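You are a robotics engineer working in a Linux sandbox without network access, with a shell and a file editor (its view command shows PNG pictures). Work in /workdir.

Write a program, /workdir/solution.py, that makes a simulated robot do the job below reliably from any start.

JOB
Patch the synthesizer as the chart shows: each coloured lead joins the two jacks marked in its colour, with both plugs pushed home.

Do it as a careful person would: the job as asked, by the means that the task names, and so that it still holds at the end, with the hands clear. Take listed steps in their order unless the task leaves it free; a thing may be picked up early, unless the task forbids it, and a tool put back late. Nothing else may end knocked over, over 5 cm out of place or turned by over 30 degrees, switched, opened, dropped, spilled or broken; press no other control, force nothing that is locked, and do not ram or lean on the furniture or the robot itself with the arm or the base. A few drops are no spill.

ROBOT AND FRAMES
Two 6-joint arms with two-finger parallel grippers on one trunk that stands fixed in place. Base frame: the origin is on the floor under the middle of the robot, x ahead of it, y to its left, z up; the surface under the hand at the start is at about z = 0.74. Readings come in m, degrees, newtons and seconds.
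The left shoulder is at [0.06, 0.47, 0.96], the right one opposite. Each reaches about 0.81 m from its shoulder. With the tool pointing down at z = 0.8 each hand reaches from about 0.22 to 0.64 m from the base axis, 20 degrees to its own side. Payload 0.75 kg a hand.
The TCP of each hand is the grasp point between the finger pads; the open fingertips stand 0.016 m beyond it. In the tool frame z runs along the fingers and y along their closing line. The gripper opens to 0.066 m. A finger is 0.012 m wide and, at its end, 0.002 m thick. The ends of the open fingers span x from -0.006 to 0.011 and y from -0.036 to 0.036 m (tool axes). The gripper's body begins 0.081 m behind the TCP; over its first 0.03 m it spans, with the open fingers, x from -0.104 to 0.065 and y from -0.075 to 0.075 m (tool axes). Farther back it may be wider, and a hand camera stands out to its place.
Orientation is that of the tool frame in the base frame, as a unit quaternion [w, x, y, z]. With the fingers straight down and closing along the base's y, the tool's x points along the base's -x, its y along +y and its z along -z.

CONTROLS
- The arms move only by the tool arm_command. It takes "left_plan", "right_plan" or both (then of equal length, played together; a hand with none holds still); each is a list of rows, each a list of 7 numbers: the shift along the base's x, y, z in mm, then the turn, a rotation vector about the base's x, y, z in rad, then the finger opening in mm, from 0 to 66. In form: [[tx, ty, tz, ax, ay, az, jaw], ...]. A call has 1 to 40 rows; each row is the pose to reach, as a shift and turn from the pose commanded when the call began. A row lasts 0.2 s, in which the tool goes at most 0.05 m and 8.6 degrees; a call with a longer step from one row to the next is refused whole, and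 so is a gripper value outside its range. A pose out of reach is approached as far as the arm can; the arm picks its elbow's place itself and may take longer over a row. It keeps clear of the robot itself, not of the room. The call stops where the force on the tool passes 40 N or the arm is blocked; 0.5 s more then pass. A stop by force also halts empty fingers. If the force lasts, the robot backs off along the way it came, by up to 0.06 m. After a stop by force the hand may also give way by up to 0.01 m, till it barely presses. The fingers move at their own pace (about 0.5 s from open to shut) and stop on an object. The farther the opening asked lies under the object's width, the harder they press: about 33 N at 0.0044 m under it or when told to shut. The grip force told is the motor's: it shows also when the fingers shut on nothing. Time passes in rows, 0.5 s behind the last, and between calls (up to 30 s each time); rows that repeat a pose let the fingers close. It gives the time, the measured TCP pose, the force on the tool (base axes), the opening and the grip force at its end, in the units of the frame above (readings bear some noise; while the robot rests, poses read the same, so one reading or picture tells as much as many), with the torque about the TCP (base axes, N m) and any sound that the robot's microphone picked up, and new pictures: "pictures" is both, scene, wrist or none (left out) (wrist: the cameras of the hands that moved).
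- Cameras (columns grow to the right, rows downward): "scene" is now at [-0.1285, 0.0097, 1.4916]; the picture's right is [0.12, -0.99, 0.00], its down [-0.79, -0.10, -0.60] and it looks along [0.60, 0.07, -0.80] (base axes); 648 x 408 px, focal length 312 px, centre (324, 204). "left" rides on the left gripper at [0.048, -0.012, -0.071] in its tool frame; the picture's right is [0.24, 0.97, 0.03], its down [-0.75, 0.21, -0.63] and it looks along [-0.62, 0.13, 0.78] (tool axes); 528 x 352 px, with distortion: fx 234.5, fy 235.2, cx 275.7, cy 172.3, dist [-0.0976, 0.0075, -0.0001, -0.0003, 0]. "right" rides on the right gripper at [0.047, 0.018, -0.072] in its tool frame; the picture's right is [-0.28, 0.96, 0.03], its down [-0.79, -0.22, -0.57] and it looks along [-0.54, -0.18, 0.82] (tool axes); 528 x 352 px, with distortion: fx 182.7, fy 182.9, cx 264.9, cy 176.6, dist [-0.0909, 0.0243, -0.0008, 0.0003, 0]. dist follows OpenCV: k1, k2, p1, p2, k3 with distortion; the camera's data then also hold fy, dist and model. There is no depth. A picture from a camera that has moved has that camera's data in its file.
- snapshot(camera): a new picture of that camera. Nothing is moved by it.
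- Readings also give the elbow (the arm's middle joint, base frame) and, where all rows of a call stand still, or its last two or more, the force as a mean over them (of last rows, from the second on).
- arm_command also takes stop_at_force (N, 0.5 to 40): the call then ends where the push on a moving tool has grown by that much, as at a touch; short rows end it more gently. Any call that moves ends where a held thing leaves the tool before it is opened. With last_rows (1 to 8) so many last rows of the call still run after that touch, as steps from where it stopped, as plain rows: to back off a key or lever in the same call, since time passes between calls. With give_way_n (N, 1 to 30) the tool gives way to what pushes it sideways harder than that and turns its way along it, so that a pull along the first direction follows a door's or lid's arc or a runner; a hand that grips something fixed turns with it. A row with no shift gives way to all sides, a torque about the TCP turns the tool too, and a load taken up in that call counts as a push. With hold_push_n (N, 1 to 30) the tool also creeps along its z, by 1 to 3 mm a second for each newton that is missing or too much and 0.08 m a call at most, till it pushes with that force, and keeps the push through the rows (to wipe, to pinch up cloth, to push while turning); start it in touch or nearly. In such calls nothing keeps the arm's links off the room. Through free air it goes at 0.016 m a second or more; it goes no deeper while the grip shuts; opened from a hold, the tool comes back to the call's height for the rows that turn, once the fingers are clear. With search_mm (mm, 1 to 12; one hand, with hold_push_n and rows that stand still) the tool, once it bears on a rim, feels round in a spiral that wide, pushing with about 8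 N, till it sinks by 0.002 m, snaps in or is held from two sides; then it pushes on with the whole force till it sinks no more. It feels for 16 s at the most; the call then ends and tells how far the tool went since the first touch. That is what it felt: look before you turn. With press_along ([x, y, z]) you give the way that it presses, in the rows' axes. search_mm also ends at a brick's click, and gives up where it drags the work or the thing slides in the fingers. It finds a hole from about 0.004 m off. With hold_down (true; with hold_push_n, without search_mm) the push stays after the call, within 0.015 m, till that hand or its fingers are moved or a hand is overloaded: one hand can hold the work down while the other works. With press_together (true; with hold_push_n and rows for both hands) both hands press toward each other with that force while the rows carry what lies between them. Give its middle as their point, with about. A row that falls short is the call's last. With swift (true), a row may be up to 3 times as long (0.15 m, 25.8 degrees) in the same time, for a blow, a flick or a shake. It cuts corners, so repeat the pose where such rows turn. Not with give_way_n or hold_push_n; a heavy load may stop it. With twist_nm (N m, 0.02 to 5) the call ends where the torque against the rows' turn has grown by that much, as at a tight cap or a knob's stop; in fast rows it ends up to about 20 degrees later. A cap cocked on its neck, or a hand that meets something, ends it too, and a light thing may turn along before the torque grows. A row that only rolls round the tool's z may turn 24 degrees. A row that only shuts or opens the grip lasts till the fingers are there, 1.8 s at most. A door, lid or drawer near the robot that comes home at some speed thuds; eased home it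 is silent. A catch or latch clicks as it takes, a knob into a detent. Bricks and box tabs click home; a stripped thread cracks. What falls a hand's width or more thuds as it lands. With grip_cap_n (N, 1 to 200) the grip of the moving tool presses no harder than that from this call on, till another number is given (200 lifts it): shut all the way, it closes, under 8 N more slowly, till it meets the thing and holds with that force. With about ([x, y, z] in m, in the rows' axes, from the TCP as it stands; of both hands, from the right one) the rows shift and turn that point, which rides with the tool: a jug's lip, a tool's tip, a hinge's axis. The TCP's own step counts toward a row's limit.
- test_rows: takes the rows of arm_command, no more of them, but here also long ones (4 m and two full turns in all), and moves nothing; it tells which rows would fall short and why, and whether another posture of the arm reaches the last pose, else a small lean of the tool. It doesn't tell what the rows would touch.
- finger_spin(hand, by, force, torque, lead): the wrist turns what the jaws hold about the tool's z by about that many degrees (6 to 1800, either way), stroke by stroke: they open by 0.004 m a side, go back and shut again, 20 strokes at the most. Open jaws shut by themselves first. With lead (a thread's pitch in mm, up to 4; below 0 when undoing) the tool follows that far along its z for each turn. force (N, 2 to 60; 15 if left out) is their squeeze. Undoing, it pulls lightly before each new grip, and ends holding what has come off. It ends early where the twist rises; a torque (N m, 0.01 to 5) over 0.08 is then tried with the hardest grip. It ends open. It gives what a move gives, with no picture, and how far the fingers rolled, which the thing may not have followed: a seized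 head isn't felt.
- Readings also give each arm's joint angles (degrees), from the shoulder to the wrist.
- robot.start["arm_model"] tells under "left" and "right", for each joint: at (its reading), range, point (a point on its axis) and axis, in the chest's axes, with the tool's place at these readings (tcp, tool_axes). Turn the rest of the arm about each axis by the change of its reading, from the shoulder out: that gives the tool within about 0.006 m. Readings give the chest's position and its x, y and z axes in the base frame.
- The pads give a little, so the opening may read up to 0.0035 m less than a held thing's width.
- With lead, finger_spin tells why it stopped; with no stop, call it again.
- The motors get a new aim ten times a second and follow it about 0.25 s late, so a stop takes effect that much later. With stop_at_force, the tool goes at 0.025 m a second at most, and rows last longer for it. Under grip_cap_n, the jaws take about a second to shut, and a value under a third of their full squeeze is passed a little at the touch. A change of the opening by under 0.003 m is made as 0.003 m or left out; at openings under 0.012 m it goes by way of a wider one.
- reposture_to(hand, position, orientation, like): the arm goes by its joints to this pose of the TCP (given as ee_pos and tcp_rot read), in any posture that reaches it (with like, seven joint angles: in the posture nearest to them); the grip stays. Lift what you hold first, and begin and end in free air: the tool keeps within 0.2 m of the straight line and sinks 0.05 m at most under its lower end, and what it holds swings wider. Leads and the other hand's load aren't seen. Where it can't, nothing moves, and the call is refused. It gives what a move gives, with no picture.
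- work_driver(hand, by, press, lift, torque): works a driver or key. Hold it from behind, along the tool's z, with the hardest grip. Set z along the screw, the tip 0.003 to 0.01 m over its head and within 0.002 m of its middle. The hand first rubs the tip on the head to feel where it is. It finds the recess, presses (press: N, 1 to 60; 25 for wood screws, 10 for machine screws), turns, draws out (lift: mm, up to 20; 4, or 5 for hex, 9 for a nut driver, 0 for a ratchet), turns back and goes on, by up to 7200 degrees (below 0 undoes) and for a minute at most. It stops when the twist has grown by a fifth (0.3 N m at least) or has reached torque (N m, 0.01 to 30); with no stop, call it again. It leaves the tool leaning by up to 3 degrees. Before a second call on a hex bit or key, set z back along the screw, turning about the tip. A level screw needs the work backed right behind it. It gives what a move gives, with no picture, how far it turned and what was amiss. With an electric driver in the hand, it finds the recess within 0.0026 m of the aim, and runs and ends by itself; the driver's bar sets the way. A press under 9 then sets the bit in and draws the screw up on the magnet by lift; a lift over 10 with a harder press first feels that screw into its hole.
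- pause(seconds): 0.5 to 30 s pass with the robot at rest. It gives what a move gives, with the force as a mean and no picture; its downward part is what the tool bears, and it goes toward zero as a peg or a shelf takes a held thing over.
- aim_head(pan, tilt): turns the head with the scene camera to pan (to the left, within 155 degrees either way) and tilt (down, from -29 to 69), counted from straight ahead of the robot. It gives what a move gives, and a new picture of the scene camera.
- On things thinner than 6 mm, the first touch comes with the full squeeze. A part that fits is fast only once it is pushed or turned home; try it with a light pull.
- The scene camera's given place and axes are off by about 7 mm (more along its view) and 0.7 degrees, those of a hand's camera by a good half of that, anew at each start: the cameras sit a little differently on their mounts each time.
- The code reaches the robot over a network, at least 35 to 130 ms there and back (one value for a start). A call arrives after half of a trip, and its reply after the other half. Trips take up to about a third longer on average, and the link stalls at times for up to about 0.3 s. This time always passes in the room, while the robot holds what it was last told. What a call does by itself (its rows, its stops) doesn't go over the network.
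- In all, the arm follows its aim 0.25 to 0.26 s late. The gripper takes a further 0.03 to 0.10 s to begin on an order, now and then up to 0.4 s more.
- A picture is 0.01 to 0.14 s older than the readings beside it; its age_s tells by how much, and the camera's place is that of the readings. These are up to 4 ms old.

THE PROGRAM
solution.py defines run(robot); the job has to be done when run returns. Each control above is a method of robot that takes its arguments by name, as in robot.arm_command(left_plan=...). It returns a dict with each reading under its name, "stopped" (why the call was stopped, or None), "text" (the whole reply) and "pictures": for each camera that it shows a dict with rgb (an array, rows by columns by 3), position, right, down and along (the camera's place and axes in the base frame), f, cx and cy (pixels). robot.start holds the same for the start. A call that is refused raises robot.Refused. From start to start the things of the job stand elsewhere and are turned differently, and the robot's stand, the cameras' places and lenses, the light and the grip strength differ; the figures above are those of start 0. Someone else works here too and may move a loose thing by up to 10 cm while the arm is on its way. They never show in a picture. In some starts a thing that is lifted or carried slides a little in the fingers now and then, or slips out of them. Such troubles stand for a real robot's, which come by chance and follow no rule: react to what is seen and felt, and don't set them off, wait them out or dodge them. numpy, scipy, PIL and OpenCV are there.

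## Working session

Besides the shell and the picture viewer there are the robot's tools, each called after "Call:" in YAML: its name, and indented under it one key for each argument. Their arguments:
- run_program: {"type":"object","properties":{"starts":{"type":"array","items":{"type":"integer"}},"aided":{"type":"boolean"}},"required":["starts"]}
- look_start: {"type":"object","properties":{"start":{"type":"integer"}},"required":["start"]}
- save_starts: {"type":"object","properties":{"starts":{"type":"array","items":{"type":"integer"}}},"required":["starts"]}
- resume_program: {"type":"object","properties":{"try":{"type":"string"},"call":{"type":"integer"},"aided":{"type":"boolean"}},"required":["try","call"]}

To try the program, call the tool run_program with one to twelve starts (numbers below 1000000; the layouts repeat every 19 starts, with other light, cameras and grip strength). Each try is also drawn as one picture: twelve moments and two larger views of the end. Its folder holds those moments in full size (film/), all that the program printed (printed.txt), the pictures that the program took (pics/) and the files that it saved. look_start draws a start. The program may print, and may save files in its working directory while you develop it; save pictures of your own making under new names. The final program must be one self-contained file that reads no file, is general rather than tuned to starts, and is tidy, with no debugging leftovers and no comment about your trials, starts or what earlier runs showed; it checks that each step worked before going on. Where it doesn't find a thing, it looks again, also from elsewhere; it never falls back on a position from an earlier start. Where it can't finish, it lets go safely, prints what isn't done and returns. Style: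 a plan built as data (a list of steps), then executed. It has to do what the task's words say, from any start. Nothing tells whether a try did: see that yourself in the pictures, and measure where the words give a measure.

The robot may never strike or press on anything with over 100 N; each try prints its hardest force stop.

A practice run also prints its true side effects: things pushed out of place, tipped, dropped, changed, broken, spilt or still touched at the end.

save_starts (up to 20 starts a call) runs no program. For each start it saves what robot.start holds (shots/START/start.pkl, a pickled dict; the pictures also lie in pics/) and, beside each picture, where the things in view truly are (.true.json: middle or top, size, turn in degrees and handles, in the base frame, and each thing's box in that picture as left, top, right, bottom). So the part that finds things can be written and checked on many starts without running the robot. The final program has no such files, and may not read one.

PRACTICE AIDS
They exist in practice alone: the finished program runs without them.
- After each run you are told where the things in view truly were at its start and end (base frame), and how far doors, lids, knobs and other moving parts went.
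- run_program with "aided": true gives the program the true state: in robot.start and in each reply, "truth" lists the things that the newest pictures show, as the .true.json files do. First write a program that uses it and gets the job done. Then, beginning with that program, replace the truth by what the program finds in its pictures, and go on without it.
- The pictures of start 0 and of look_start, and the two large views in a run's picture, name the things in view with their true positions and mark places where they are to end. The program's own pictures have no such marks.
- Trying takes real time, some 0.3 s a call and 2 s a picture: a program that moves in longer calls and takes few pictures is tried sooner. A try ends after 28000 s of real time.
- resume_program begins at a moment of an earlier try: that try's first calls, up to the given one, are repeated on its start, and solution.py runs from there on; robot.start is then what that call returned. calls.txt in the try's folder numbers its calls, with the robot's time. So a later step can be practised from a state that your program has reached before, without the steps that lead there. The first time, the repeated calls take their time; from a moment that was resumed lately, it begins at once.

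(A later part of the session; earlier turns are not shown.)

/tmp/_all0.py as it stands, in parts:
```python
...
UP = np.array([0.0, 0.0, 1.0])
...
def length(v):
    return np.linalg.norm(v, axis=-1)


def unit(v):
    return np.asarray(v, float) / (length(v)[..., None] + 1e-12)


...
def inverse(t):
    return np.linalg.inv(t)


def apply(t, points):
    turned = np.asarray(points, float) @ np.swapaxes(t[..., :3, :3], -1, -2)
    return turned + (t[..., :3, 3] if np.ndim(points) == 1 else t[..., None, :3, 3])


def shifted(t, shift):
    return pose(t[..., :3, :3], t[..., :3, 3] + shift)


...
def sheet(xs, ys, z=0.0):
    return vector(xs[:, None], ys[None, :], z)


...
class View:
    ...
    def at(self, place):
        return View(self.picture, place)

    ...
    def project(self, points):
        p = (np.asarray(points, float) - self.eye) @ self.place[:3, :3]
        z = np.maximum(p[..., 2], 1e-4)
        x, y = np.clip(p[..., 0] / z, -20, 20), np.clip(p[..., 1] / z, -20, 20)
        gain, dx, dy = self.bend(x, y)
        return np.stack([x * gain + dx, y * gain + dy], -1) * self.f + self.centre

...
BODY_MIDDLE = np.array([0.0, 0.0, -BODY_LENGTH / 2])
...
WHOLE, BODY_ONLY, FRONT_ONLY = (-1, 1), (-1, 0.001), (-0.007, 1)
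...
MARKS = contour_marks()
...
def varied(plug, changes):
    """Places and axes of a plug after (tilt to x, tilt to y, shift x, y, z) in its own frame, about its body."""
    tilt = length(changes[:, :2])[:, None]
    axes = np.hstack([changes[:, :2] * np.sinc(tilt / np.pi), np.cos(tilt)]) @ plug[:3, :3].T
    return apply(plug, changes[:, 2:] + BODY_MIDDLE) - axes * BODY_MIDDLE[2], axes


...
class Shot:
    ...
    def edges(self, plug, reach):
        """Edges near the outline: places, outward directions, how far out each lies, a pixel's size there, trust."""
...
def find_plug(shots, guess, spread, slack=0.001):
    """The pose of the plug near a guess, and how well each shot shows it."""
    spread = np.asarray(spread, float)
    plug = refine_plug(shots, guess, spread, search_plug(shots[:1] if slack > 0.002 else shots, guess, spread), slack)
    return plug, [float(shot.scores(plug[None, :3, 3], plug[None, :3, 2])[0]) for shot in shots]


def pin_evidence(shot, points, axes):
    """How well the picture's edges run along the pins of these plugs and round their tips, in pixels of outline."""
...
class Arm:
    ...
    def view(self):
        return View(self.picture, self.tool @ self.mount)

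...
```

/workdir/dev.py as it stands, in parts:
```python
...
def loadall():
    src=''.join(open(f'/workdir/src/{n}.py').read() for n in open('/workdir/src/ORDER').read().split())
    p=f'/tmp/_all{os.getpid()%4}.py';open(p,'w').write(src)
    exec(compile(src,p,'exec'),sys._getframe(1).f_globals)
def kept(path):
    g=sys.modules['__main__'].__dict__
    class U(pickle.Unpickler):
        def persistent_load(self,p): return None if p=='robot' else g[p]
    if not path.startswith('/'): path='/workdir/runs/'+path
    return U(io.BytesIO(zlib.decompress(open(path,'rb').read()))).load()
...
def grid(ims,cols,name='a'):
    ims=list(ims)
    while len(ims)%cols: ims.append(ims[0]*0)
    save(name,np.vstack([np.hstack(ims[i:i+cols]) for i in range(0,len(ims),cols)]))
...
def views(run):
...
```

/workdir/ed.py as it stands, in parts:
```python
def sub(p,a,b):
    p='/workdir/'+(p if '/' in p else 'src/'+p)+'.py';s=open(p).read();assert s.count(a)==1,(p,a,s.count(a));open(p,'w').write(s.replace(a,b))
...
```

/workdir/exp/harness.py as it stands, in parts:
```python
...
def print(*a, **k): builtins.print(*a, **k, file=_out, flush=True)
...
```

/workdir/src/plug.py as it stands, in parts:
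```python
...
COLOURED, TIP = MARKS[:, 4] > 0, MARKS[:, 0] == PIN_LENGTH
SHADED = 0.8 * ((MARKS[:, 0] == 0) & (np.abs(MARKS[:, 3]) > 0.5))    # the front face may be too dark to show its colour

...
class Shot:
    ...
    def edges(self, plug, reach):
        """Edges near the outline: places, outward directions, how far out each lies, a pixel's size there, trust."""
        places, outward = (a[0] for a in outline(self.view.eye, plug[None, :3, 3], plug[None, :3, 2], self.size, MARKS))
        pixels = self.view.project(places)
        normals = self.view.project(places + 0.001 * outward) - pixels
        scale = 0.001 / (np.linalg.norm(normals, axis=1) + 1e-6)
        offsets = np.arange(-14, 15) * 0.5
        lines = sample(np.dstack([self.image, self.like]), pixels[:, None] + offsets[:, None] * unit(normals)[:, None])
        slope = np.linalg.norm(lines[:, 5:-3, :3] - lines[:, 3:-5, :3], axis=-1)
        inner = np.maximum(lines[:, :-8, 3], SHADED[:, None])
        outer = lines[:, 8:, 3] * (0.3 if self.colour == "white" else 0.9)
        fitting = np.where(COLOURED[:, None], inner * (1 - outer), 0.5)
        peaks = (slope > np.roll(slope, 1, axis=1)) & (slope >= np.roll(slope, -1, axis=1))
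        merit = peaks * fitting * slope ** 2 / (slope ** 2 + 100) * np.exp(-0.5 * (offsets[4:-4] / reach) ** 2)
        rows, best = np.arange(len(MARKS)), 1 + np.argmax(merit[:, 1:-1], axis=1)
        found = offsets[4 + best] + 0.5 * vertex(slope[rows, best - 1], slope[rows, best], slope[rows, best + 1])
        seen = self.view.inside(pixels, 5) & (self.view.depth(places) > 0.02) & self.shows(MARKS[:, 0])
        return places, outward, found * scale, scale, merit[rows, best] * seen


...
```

View /workdir/v/a.png

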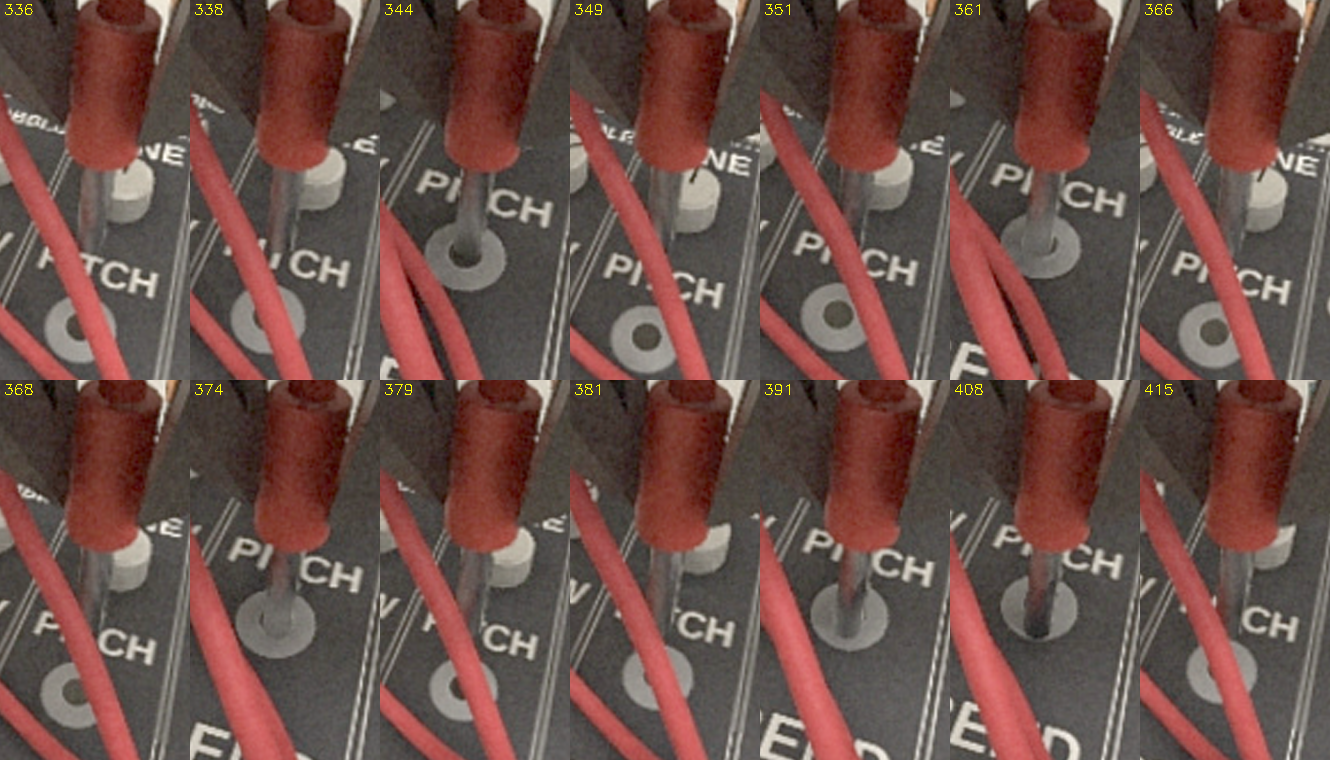

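```bash
cd /workdir && ls runs/025_start0/film/ && ls runs/025_start0/pics | tail -4 && cat src/room.py src/panel.py
```

```text
00_138s.png
01_165s.png
02_183s.png
03_216s.png
04_254s.png
05_282s.png
06_332s.png
07_369s.png
08_432s.png
09_509s.png
10_564s.png
11_613s.png
599_left.json
599_left.png
603_scene.json
603_scene.png


# ---------------------------------------------------------------------------------------------- keeping clear

def finger_balls():
    """Balls that fill a shut finger: x, y, z, radius."""
    balls = []
    for back in (0.001, 0.005, 0.011, 0.019, 0.03, 0.044, 0.06):
        radius = 0.001 + 0.125 * back
        for x in np.linspace(-0.002 - 0.535 * back + radius, 0.008 + 0.293 * back - radius, 3):
            balls.append((x, 0.25 * back, 0.016 - back, radius))
    return np.array(balls)


FINGER = finger_balls()
ROUGH_FINGER = np.array([(3, 2, 8, 8), (0, 7, -12, 16), (-4, 14, -45, 28)]) / 1000
HAND = np.array([(49, 0, -72, 22), (30, 0, -95, 20), (-45, 0, -108, 24), (-82, 0, -107, 29), (0, 0, -135, 35),
                 (0, 0, -170, 32)] + [(0, y, -100, 27) for y in (-54, -18, 18, 54)]) / 1000
PLUG_BALLS = np.array([(0, 0, -19, 6.6), (0, 0, -6, 6.6), (0, 0, 11, 3), (0, 0, 25, 3)]) / 1000
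PLATFORM_EDGE, PLATFORM_TOP, WALLS = 0.20, 0.835, 0.66
CABLE_BEND, ARCH_HEIGHT = 0.022, 0.065


def arm_balls(arm, q, jaw, rough):
    """Centres, radii and wished clearances of balls that fill an arm from the elbow on; if rough, with its plug."""
    elbow, wrist, tool = arm.kin.chain(q)
    finger, hand = (ROUGH_FINGER if rough else FINGER) + [0, jaw / 2000, 0, 0], HAND.copy()
    hand[:2, 1] = arm.mount[1, 3]
    local = np.vstack([finger, finger * [1, -1, 1, 1], hand])
    if rough and arm.hold:
        local = np.vstack([local, np.column_stack([apply(arm.held, PLUG_BALLS[:, :3]), PLUG_BALLS[:, 3]])])
    forearm = wrist[:, None] + np.linspace(0, 0.8, 5)[:, None] * (elbow - wrist)[:, None]
    wished = np.clip(0.0025 - 0.11 * local[:, 2], 0.001, 0.015)
    return np.hstack([apply(tool, local[:, :3]), forearm]), np.r_[local[:, 3], [0.038] * 5], np.r_[wished, [0.015] * 5]


def hanging(plug, size):
    """Points along a lead that hangs from a plug; the last two are the other plug's front face and tip."""
    tail = -plug[..., :3, 2]
    along = np.r_[0.02, 0.045, 0.07, 0.1, 0.14, 0.18, 0.22, 0.26, CABLE_LENGTH + np.cumsum([0, TAIL_LENGTH, PIN_LENGTH])]
    first = np.arccos(np.clip(-tail[..., 2:], -1, 1))
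    angle = 4 * np.arctan(np.tan(first / 4) * np.exp(-along * size / CABLE_BEND))
    out = 2 * CABLE_BEND * (np.sin(first / 2) - np.sin(angle / 2))
    drop = along * size - 2 * CABLE_BEND * (np.cos(angle / 2) - np.cos(first / 2))
    return (apply(plug, -UP * TAIL_LENGTH * size)[..., None, :]
            + out[..., None] * unit(tail * LEVEL)[..., None, :] - drop[..., None] * UP)


def slack(plug, mate, size):
    """How much cable is to spare between the two plugs of a lead."""
    chord = apply(mate, -UP * TAIL_LENGTH * size) - apply(plug, -UP * TAIL_LENGTH * size)
    bends = sum(1 - np.sqrt(0.501 - 0.5 * dot(unit(chord), axis)) for axis in (plug[..., :3, 2], -mate[..., :3, 2]))
    return CABLE_LENGTH * size - length(chord) - 2 * CABLE_BEND * bends


def least_share(points, radii, wished, others, other_radii, other_wished):
    """The least clearance between two sets of balls, as a share of the wished one."""
    squares = dot(points, points)[..., None] + dot(others, others)[:, None] - 2 * points @ others.swapaxes(1, 2)
    return ((np.sqrt(np.abs(squares)) - np.add.outer(radii, other_radii)) / np.add.outer(wished, other_wished)).min(axis=(1, 2))


def nearness(share):
    """The cost of a clearance that is this share of the wished one."""
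    return 4 * np.clip(1 - share, 0, 1) ** 2 + 25 * np.log1p(np.maximum(0.3 - share, 0))


class Room:
    """The synthesizer with the plugs in it, the chart and the table."""

    def __init__(self, panel, size):
        self.panel, self.size = panel, size
        self.chart, self.chart_size = None, 1.0
        self.seated = {}    # jack: colour
        self.anchor = None  # the jack that already holds the lead at hand

    @property
    def table(self):
        return self.panel[2, 3] - CASE_HEIGHT * self.size

    @property
    def jacks(self):
        return apply(self.panel, JACKS * self.size)

    def home(self, jack, forward=0.0):
        """The pose of a plug that is pushed home."""
        return pose(leaning(forward, 0), self.jacks[jack])

    def from_plugs(self, points):
        """Level distance from points to the nearest seated plug."""
        if not self.seated:
            return np.ones(points.shape[:-1])
        places, points = self.jacks[list(self.seated), :2], points[..., :2]
        return np.sqrt(np.abs(dot(points, points) + (dot(places, places) - 2 * points @ places.T).min(axis=-1)))

    def gap(self, points):
        """Distance from points to the nearest hard thing but the table."""
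        local = apply(inverse(self.panel), points) / self.size
        case = box_gap(local, [CASE_FRONT, -CASE_SIDE, -1], [CASE_BACK, CASE_SIDE, 0])
        knobs = box_gap(local, KNOBS[-1] - [0.01, 0.01, 1], KNOBS[0] + [0.01, 0.01, 0.02])
        plugs = box_gap(np.stack([self.from_plugs(points) / self.size, local[..., 2]], -1), -1, [BODY_RADIUS, 0.03])
        chart = box_gap(apply(inverse(self.chart), points) / self.chart_size, [0, -CHART_SIDE, -0.1], [CHART_HEIGHT, CHART_SIDE, 0])
        platform = box_gap(points[..., ::2], -1, [PLATFORM_EDGE, PLATFORM_TOP])
        return np.min([self.size * np.min([case, knobs, plugs], axis=0), chart, platform, WALLS - np.abs(points[..., 1])], axis=0)

    def arch_gap(self, points):
        """Distance from points to the space that the cables of the seated plugs may fill."""
        return np.maximum(self.from_plugs(points) - 0.04, points[..., 2] - self.panel[2, 3] - ARCH_HEIGHT * self.size)

    def shows_table(self, eye, points, panel_too):
        """Which points on the table are not hidden from an eye by the chart (or the synthesizer)."""
        def crossing(plane, size):
            start, ends = apply(inverse(plane), eye), apply(inverse(plane), points)
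            return (start + (ends - start) * start[2] / (start[2] - ends[..., 2:]))[..., :2] / size

        clear = box_gap(crossing(self.chart, self.chart_size), [0, -CHART_SIDE], [CHART_HEIGHT, CHART_SIDE]) > 0.003
        case = box_gap(crossing(self.panel, self.size), [CASE_FRONT - 0.03, -CASE_SIDE], [CASE_BACK, CASE_SIDE]) < 0
        return clear & ~(case & panel_too)


def arm_crowding(room, arm, q, jaw, wary=0.0):
    """How near rows of joint angles bring an arm to its limits and to things; `wary` (m) wishes more room."""
    points, radii, wished = arm_balls(arm, q, jaw, wary)
    gaps = np.minimum(room.gap(points), points[..., 2] - room.table) - radii
    bulk = slice(0 if wary else 2 * len(FINGER), None)
    return (arm.kin.strain(q) + nearness((gaps / (wished + wary)).min(axis=1))
            + excess((radii[bulk] - room.arch_gap(points[:, bulk])).max(axis=1), -wary / 2, 0.025))


def crowding(rig, postures, jaws=None, wary=0.0, fixed=None):
    """The same for postures {arm: joint angles}, with the lead and with the other arm, which stays (or is at `fixed`)."""
    room, cost, shapes, plugs = rig.room, 0.0, {}, {}
    for arm in rig.arms:
        q = np.atleast_2d(postures.get(arm, arm.q if fixed is None else fixed))
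        jaw = (jaws or {}).get(arm, max(arm.jaw, arm.opening * 1000))
        points, radii, wished = arm_balls(arm, q, jaw, wary)
        shapes[arm] = points, radii, wished + 0.001 + wary / 2
        if arm.hold:
            plugs[arm] = arm.kin.forward(q) @ arm.held
        if arm in postures:
            cost = cost + arm_crowding(room, arm, q, jaw, wary)
    if np.min(length(shapes[rig.arms[0]][0][:, 0] - shapes[rig.arms[1]][0][:, 0])) < 0.45:
        cost = cost + nearness(least_share(*shapes[rig.arms[0]], *shapes[rig.arms[1]]))
    ends = list(plugs.values()) + ([] if room.anchor is None else [room.home(room.anchor)])
    if len(ends) > 1:
        return cost + excess(-slack(ends[0], ends[1], room.size), -0.025, 0.02)
    for arm, plug in plugs.items():
        lead = hanging(plug, room.size)
        lead[..., 2] = np.maximum(lead[..., 2], room.table)
        gaps, cable = np.minimum(room.gap(lead), room.arch_gap(lead)).min(axis=1), lead[:, :None if wary else -3]
        cost = cost + (arm in postures) * np.log1p(excess(-gaps, -0.02 - wary / 2, 0.012))
        cost = cost + 0.3 * nearness(least_share(cable, [CABLE_RADIUS], [0.008], *shapes[rig.other(arm)]))
    return cost


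def travel(rig, goals, speed=0.2):
    """Take arms to joint angles {arm: angles} together, on a curve that keeps clear of things."""
    arms, share = list(goals), np.linspace(0, 1, 19)[1:, None]
    bows = np.hstack([3 * share * (1 - share) ** 2, 3 * share ** 2 * (1 - share)])

    def curves(values):
        bulges = values.reshape(-1, len(arms), 2, 6)
        return {arm: arm.q + share * (goals[arm] - arm.q) + bows @ bulges[:, i] for i, arm in enumerate(arms)}

    def along(values, wary=0.02):
        return crowding(rig, {arm: q.reshape(-1, 6) for arm, q in curves(values).items()}, wary=wary).reshape(len(values), -1)

    values = np.zeros(12 * len(arms))
    costs = along(values[None])[0]
    if np.any(costs > 1 + np.maximum(costs[0] * (1 - 4 * share[:, 0] ** 2), costs[-1] * (1 - 4 * (1 - share[:, 0]) ** 2))):
        values = minimise(lambda v: along(v).mean(axis=1) + 0.25 * dot(v, v), values, [0.3] * len(values), 150, 7)[0]
        if along(values[None], 0.0).max() > 20 + crowding(rig, {arm: arm.q for arm in arms})[0]:
            raise Trouble("there is no clear way for the %s arm" % arms[0].hand)
    rig.move({arm: q[0] for arm, q in curves(values[None]).items()}, speed)


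def parked(arm):
    return arm.kin.solve(pose(leaning(-0.2 * arm.side, 0.35), [0.37, 0.42 * arm.side, 1.12]))


# The synthesizer's own frame: origin amid the jacks on the panel's face, x toward the knobs, y to the left.
# Its measures are nominal; the size factor of this one is found with its place.
COLUMNS, ROWS = 8, 3
JACKS = np.array([[(1 - row) * 0.044, (3.5 - column) * 0.040, 0.0]
                  for row in range(ROWS) for column in range(COLUMNS)])
KNOBS = JACKS[:COLUMNS] + [0.042, 0.0, 0.0]
RING_INNER, RING_OUTER = 0.0036, 0.0082
CASE_FRONT, CASE_BACK, CASE_SIDE, CASE_HEIGHT = -0.070, 0.123, 0.178, 0.058
ROUGH_TABLE = 0.745


def grey(rgb):
    return cv2.cvtColor(rgb, cv2.COLOR_RGB2GRAY).astype(np.float32)


def ring_shade(radius, soft):
    return (np.clip((radius - RING_INNER) / soft + 0.5, 0, 1) * np.clip((RING_OUTER - radius) / soft + 0.5, 0, 1))


def panel_shade(points):
    """How bright the synthesizer and the table round it look from above, at points of its frame."""
    x, y = points[..., 0], points[..., 1]
    out = np.where((x > CASE_FRONT - 0.035) & (x < CASE_BACK) & (np.abs(y) < CASE_SIDE), 0.0, 0.7)
    for jack in JACKS:
        out += 0.9 * ring_shade(np.hypot(x - jack[0], y - jack[1]), 0.002)
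        out += 0.5 * ((np.abs(x - jack[0] - 0.016) < 0.004) & (np.abs(y - jack[1]) < 0.013))
    for knob in KNOBS:
        out += np.hypot((x - knob[0] - 0.01) / 1.5, y - knob[1]) < 0.009
    return out.astype(np.float32)


def find_panel(view, height=ROUGH_TABLE + CASE_HEIGHT, sizes=(0.92, 0.97, 1.02, 1.07, 1.12)):
    """Rough pose and size factor of the panel in a picture from the head, and how well it matched."""
    step = 0.003
    xs, ys = np.arange(0.15, 0.95, step), np.arange(-0.5, 0.6, step)
    top = sample(grey(view.rgb), view.project(sheet(xs, ys, height)))

    def detail(image):
        return cv2.GaussianBlur(image, (0, 0), 1.0) - 0.7 * cv2.GaussianBlur(image, (0, 0), 5.0)

    top = detail(top)
    fine = np.arange(-0.32, 0.32, 0.0015)
    drawing = cv2.GaussianBlur(panel_shade(sheet(fine, fine)), (0, 0), 1.0)
    patch = sheet(np.arange(-40, 46) * step, np.arange(-68, 69) * step)

    def match(yaw, size):
        local = (patch @ about(Z, yaw) / size - fine[0]) / 0.0015
        score = cv2.matchTemplate(top, detail(sample(drawing, local[..., 1::-1])), cv2.TM_CCOEFF_NORMED)
        i, j = np.unravel_index(np.argmax(score), score.shape)
        return score[i, j], yaw, size, xs[i + 40], ys[j + 68]

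    best = max(match(yaw, size) for yaw in np.radians(np.arange(-39, 40, 3)) for size in sizes)
    best = max(match(best[1] + a, best[2] + b) for a in (-0.018, 0, 0.018) for b in (-0.017, 0, 0.017))
    return pose(about(Z, best[1]), [best[3], best[4], height]), best[2], best[0]


def vertex(a, b, c):
    """Where between three evenly spaced values their peak lies, from -1 to 1."""
    return np.clip(0.5 * (a - c) / np.minimum(a - 2 * b + c, -1e-6), -1, 1)


def ring_candidates(view, panel, size, reach, least):
    """Pixels of the things that look like jack rings, were the panel where it is thought to be."""
    step = 0.001
    xs = np.arange(-0.056 - reach, 0.056 + reach, step)
    ys = np.arange(-0.152 - reach, 0.152 + reach, step)
    points = apply(panel, sheet(xs, ys) * size)
    top = sample(view.rgb.min(axis=2).astype(np.float32), view.project(points), 30)
    near = np.arange(-11, 12) * step
    ring = ring_shade(np.linalg.norm(sheet(near, near), axis=-1), 0.002).astype(np.float32)
    ring -= ring.mean()
    ring /= np.linalg.norm(ring)
    spread = cv2.blur(top * top, ring.shape) - cv2.blur(top, ring.shape) ** 2
    score = cv2.filter2D(top, -1, ring) / np.sqrt((np.maximum(spread, 0) + 20) * ring.size)
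    peaks = (score >= cv2.dilate(score, np.ones((9, 9)))) & (score > least)
    i, j = np.nonzero(peaks[1:-1, 1:-1])
    i, j = i + 1, j + 1
    di, dj = vertex(score[i - 1, j], score[i, j], score[i + 1, j]), vertex(score[i, j - 1], score[i, j], score[i, j + 1])
    found = apply(panel, np.column_stack([xs[i] + di * step, ys[j] + dj * step, 0 * di]) * size)
    return view.project(found), score[i, j]


def fit_camera(view, points, pixels, doubt, noise=0.5):
    """The camera pose that shows the points at the pixels, held to the view's own pose by `doubt` (rad, m)."""
    weight = np.repeat(1.0 / np.asarray(doubt), 3)
    seen = view.rays(pixels) @ view.place[:3, :3]
    change, gain = np.zeros(6), view.f[0] / noise
    for _ in range(5):
        place = nudged(view.place, change)
        rays, arms = seen @ place[:3, :3].T, points - place[:3, 3]
        length = np.linalg.norm(arms, axis=1)
        arms = arms / length[:, None]
        by_turn = np.cross(np.eye(3)[None], rays[:, None]).transpose(0, 2, 1)
        by_shift = (np.eye(3) - arms[:, :, None] * arms[:, None, :]) / length[:, None, None]
        slope = np.concatenate([by_turn, by_shift], axis=2).reshape(-1, 6) * gain
        firmness = slope.T @ slope + np.diag(weight ** 2)
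        change = change - np.linalg.solve(firmness, slope.T @ (rays - arms).ravel() * gain + weight ** 2 * change)
    return view.at(nudged(view.place, change)), float(np.sum((change * weight) ** 2)), np.linalg.inv(firmness)


def pair_rings(view, jacks, pixels, limit):
    """Which jack each ring is: (jack numbers, ring numbers) of those less than `limit` apart on the panel."""
    gaps = np.linalg.norm(jacks[:, None] - view.on_plane(pixels, jacks[0])[None], axis=2)
    which = np.nonzero(gaps.min(axis=1) < limit)[0]
    return which, gaps.argmin(axis=1)[which]


def sight_panel(view, panel, size, doubt):
    """Set a view right by the jack rings it shows: (view, jack numbers, their pixels), or None."""
    jacks = apply(panel, JACKS * size)
    distance = np.linalg.norm(jacks - view.eye, axis=1)
    reach = min(0.07, 3 * np.hypot(doubt[1], doubt[0] * distance.mean()))
    pixels, scores = ring_candidates(view, panel, size, reach, 0.55)
    if not len(pixels):
        return None
    spots = view.on_plane(pixels, jacks[0])
    best = None
    for seed in np.argsort(-scores + np.linalg.norm(spots - view.eye, axis=1))[:5]:
        for jack in np.nonzero(np.linalg.norm(jacks - spots[seed], axis=1) < reach)[0]:
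            which, rings = np.array([jack]), np.array([seed])
            for radius, limit in ((0.07, 0.012), (0.13, 0.008), (0.5, 0.005), (0.5, 0.0025)):
                trial, strain, _ = fit_camera(view, jacks[which], pixels[rings], doubt, 1.0)
                which, rings = pair_rings(trial, jacks, pixels, limit)
                near = np.linalg.norm(jacks[which] - jacks[jack], axis=1) < radius
                which, rings = which[near], rings[near]
            merit = 8 * np.sum(scores[rings] - 0.4) - 0.5 * strain
            if len(which) and (best is None or merit > best[0]):
                best = merit, trial
    if best is None:
        return None
    trial = best[1]
    pixels, _ = ring_candidates(trial, panel, size, 0.005, 0.68)
    if not len(pixels):
        return None
    which, rings = pair_rings(trial, jacks, pixels, 0.004)
    while len(which):
        trial = fit_camera(view, jacks[which], pixels[rings], doubt)[0]
        misses = np.linalg.norm(trial.project(jacks[which]) - pixels[rings], axis=1)
        if misses.max() < 1.0:
            return trial, which, pixels[rings]
        which, rings = np.delete(which, misses.argmax()), np.delete(rings, misses.argmax())
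    return None
```

```bash
cd /workdir && python - <<'E'
import cv2,numpy as np
a=cv2.imread('runs/025_start0/film/11_613s.png');b=cv2.imread('runs/025_start0/pics/603_scene.png');print(a.shape,b.shape)
b=cv2.resize(b[80:230,210:440],None,fx=3,fy=3,interpolation=cv2.INTER_CUBIC)
a=cv2.resize(a,None,fx=450/a.shape[0],fy=450/a.shape[0])
cv2.imwrite('v/a.png',np.hstack([a[:450],b]))
E
```

```text
(400, 640, 3) (408, 648, 3)
```

View /workdir/v/a.png

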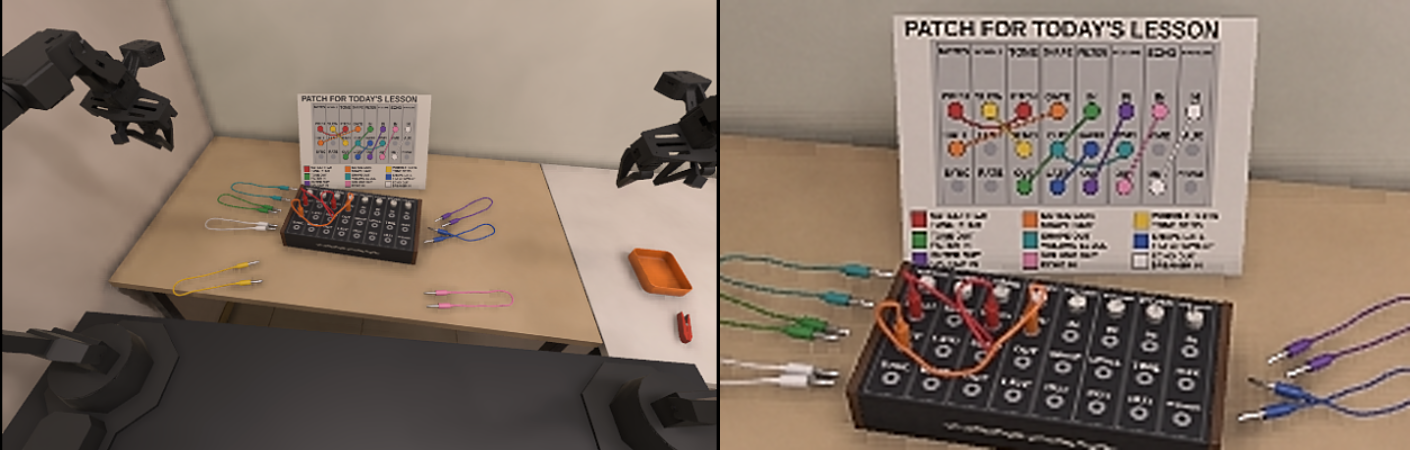

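```bash
cd /workdir && cat > t.py <<'E'
from dev import *
loadall()
shot,V,F,rig=views(25);arm=rig.arms[0]
BODY_MIDDLE[2]=-0.008
def sh(ns): 
    out=[]
    for n in ns:
        s=shot(n,BODY_ONLY);s.view=s.view.at(arm.mount);out.append(s)
    return out
groups=[f['n'] for f in F if f['who']=='see_held']
phi=lambda h:np.degrees(np.arctan2(h[0,2],h[2,2]))
starts={149:None,331:None,481:None,516:None}
held=None
for ns in groups:
    S=sh(ns)
    st=max(k for k in starts if k<ns[0])
    if starts[st] is None:
        h=kept(f'025_start0/state_{st}.bin')[0].arms[0].held
        held,sc=find_plug(S,h,[0.002,0.012,0.003,0.001,0.004],1e-5);starts[st]=held;print('--',(h[:3,3]*1e3).round(1),phi(h).round(1))
    else: held,sc=find_plug(S,starts[st],[0.15,0.012,0.0003,0.0003,0.0003],1e-5)
    tilts = sheet(np.arange(-0.45, 0.45, 0.01), np.arange(-0.042, 0.043, 0.007))
    ev=np.array([pin_evidence(s,*varied(held,np.pad(tilts.reshape(-1,3),((0,0),(0,2))))) for s in S])
    m=(ev.sum(0)-.5*ev.max(0)).reshape(tilts.shape[:2])-(tilts[...,1]/.02)**2;m=m.max(1)
    pk=[i for i in np.argsort(-m) if 0<i<len(m)-1 and m[i]>=m[i-1] and m[i]>=m[i+1]][:3]
    print(ns[0],(held[:3,3]*1e3).round(1),phi(held).round(1),np.round(sc,2),'tip',[(round(phi(held)+tilts[i,0,0]*57.3,1).item(),round(m[i])) for i in pk])
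E
python t.py
```

```text
-- [ 7.2  0.  24. ] 23.4
152 [ 7.3  0.1 23.9] 23.4 [0.74 0.74 0.72] tip [(23.4, 53), (33.1, 53), (28.0, 41)]
169 [ 8.1  0.1 23.7] 28.8 [0.74 0.75 0.75] tip [(27.1, 56), (25.4, 48), (40.9, 35)]
186 [ 8.4  0.1 23.6] 30.9 [0.76 0.77 0.76] tip [(26.3, 64), (31.5, 59), (37.8, 43)]
199 [ 8.9 -0.  23.3] 33.5 [0.76 0.76 0.75] tip [(32.9, 66), (28.4, 61), (39.2, 41)]
216 [ 8.9  0.2 23.4] 32.5 [0.73 0.76 0.75] tip [(33.7, 58), (29.6, 57), (22.8, 47)]
228 [ 9.   0.2 23.3] 33.4 [0.75 0.75 0.75] tip [(29.4, 52), (23.6, 48), (33.4, 48)]
245 [ 9.1  0.2 23.2] 33.9 [0.71 0.74 0.72] tip [(36.8, 67), (29.4, 62), (24.2, 49)]
251 [ 8.8  0.2 23.4] 32.2 [0.67 0.66 0.68] tip [(29.9, 71), (39.0, 45), (37.3, 43)]
264 [ 8.9  0.2 23.3] 32.7 [0.71 0.74 0.71] tip [(36.7, 65), (29.3, 58), (24.7, 53)]
270 [ 8.7  0.2 23.4] 31.6 [0.64 0.67 0.67] tip [(29.9, 83), (37.9, 50), (35.6, 47)]
282 [ 9.   0.1 23.3] 33.4 [0.7  0.73 0.75] tip [(29.9, 71), (40.2, 51), (24.8, 49)]
301 [ 9.2  0.2 23.2] 34.2 [0.75 0.74 0.75] tip [(38.8, 63), (31.3, 58), (47.3, 49)]
-- [ 7.2  0.  22.6] 23.9
334 [ 6.   0.3 24. ] 24.0 [0.81 0.8  0.81] tip [(24.5, 60), (14.2, 46), (30.3, 44)]
347 [ 7.   0.3 23.6] 32.0 [0.8  0.8  0.79] tip [(25.7, 40), (15.9, 37), (28.5, 34)]
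364 [ 7.5  0.2 23.3] 35.2 [0.81 0.81 0.81] tip [(30.0, 46), (20.3, 41), (35.7, 32)]
377 [ 7.1  0.3 23.5] 32.3 [0.8 0.8 0.8] tip [(19.1, 46), (23.7, 37), (31.1, 35)]
394 [ 7.2  0.3 23.5] 32.9 [0.8  0.8  0.78] tip [(21.5, 39), (26.1, 33), (30.6, 30)]
411 [ 7.2  0.2 23.5] 33.1 [0.78 0.8  0.79] tip [(21.6, 52), (27.3, 42), (34.2, 36)]
-- [ 9.8  0.  23.1] 22.7
484 [ 7.8  0.2 26.4] 22.7 [0.81 0.81 0.8 ] tip [(22.1, 71), (26.7, 41), (34.2, 33)]
-- [ 7.6  0.  23.2] 22.1
519 [ 6.7 -0.2 24.1] 22.1 [0.76 0.76 0.76] tip [(22.1, 79), (24.9, 66), (33.5, 42)]
535 [ 7.4  0.1 24.1] 27.9 [0.74 0.75 0.75] tip [(14.2, 41), (22.2, 38), (18.7, 36)]
```

```bash
cd /workdir && cat > t2.py <<'E'
from dev import *
loadall()
shot,V,F,rig=views(25);arm=rig.arms[0]
ims=[]
for st,ns in ((331,(334,347,394)),(516,(519,535))):
    h=kept(f'025_start0/state_{st}.bin')[0].arms[0].held
    for i,n in enumerate(ns):
        s=shot(n,BODY_ONLY);s.view=v=s.view.at(arm.mount)
        if i==0:h,_=find_plug([s],h,[0.002,0.012,0.003,0.001,0.004],1e-5)
        c=v.project(apply(h,[0,0,-.008]));k=4.6;M=np.array([[-k,0,130+k*c[0]],[0,-k,320+k*c[1]]])
        im=cv2.warpAffine((255*(v.rgb/255.)**.6).astype(np.uint8),M,(260,660),flags=cv2.INTER_CUBIC)
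        P,o,miss,sc,tr=s.edges(h,1.5)
        for p,q,t in zip(v.project(P)@M[:,:2].T+M[:,2],v.project(P+o*miss[:,None])@M[:,:2].T+M[:,2],tr):
            cv2.circle(im,tuple(int(x) for x in p),1,(0,255,255),-1)
            if t>.15:cv2.circle(im,tuple(int(x) for x in q),2,(255,255,0),-1)
        ims.append(im)
grid(ims,5)
E
python t2.py
```

```text
(no output)
```

View /workdir/v/a.png

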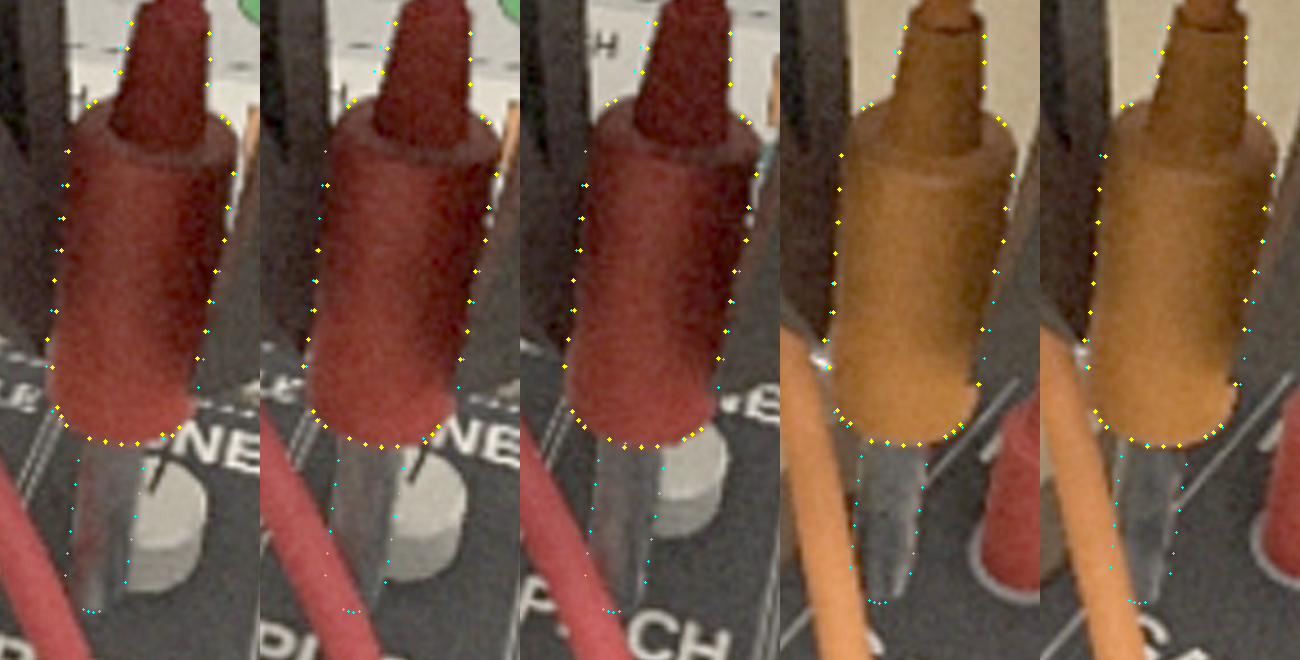

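```bash
cd /workdir && cat ed.py && python - <<'E'
from ed import *
sub('plug','''SHADED = 0.8''','''PINCHED = np.abs(MARKS[:, 0] + 0.01) < 0.009                         # hidden by the fingers that hold the body
SHADED = 0.8''')
sub('plug','''        return places, outward, found * scale, scale, merit[rows, best] * seen''','''        return places, outward, found * scale, scale, merit[rows, best] * seen * ~(PINCHED & (self.part is BODY_ONLY))''')
E
cat > t.py <<'E'
from dev import *
loadall()
shot,V,F,rig=views(25);arm=rig.arms[0]
def sh(n): 
    s=shot(n,BODY_ONLY);s.view=s.view.at(arm.mount);return s
ns=[n for f in F if f['who']=='see_held' for n in f['n']]
for st,en in ((149,331),(331,481),(481,516),(516,600)):
    h=kept(f'025_start0/state_{st}.bin')[0].arms[0].held;R=[]
    eye=arm.mount[:3,3]
    for n in ns:
        if st<n<en:
            p,sc=find_plug([sh(n)],h,[0.002,0.02,0.003,0.002,0.004],1e-5)
            d=length(p[:3,3]-eye)-length(h[:3,3]-eye);p=shifted(p,-d*unit(p[:3,3]-eye))
            R.append(np.r_[d*1e3,apply(inverse(h)@p,UP*.028)[:2]*1e3,p[1,2]*57.3])
    print((h[:3,3]*1e3).round(1),len(R),np.mean(R,0).round(2),np.std(R,0).round(2))
print(rig.room.size)
E
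python t.py
```

```text
def sub(p,a,b):
    p='/workdir/'+(p if '/' in p else 'src/'+p)+'.py';s=open(p).read();assert s.count(a)==1,(p,a,s.count(a));open(p,'w').write(s.replace(a,b))
def func(p,name,new):
    "replace a top-level def/class or a method by new text"
    import re
    p='/workdir/'+(p if '/' in p else 'src/'+p)+'.py';s=open(p).read()
    m=list(re.finditer(r'^( *)(def|class) '+name+r'\b',s,re.M));assert len(m)==1,(name,len(m));m=m[0]
    e=re.compile(r'\n+(?=\n {0,%d}\S)'%len(m.group(1))).search(s,m.end())
    end=e.start() if e else len(s.rstrip('\n'))
    open(p,'w').write(s[:m.start()]+new.strip('\n')+s[end:] if new else s[:m.start()].rstrip('\n')+s[end:])
[ 7.2  0.  24. ] 36 [0.42 0.42 0.47 0.54] [1.74 0.18 0.27 0.39]
[ 7.2  0.  22.6] 18 [ 1.24 -0.33 -0.11  0.02] [0.89 0.06 0.42 0.43]
[ 9.8  0.  23.1] 3 [ 3.62 -0.43 -0.21  0.18] [0.08 0.01 0.07 0.1 ]
[ 7.6  0.  23.2] 6 [ 0.87 -0.3  -0.17 -0.01] [0.22 0.04 0.15 0.15]
1.027997822569223
```

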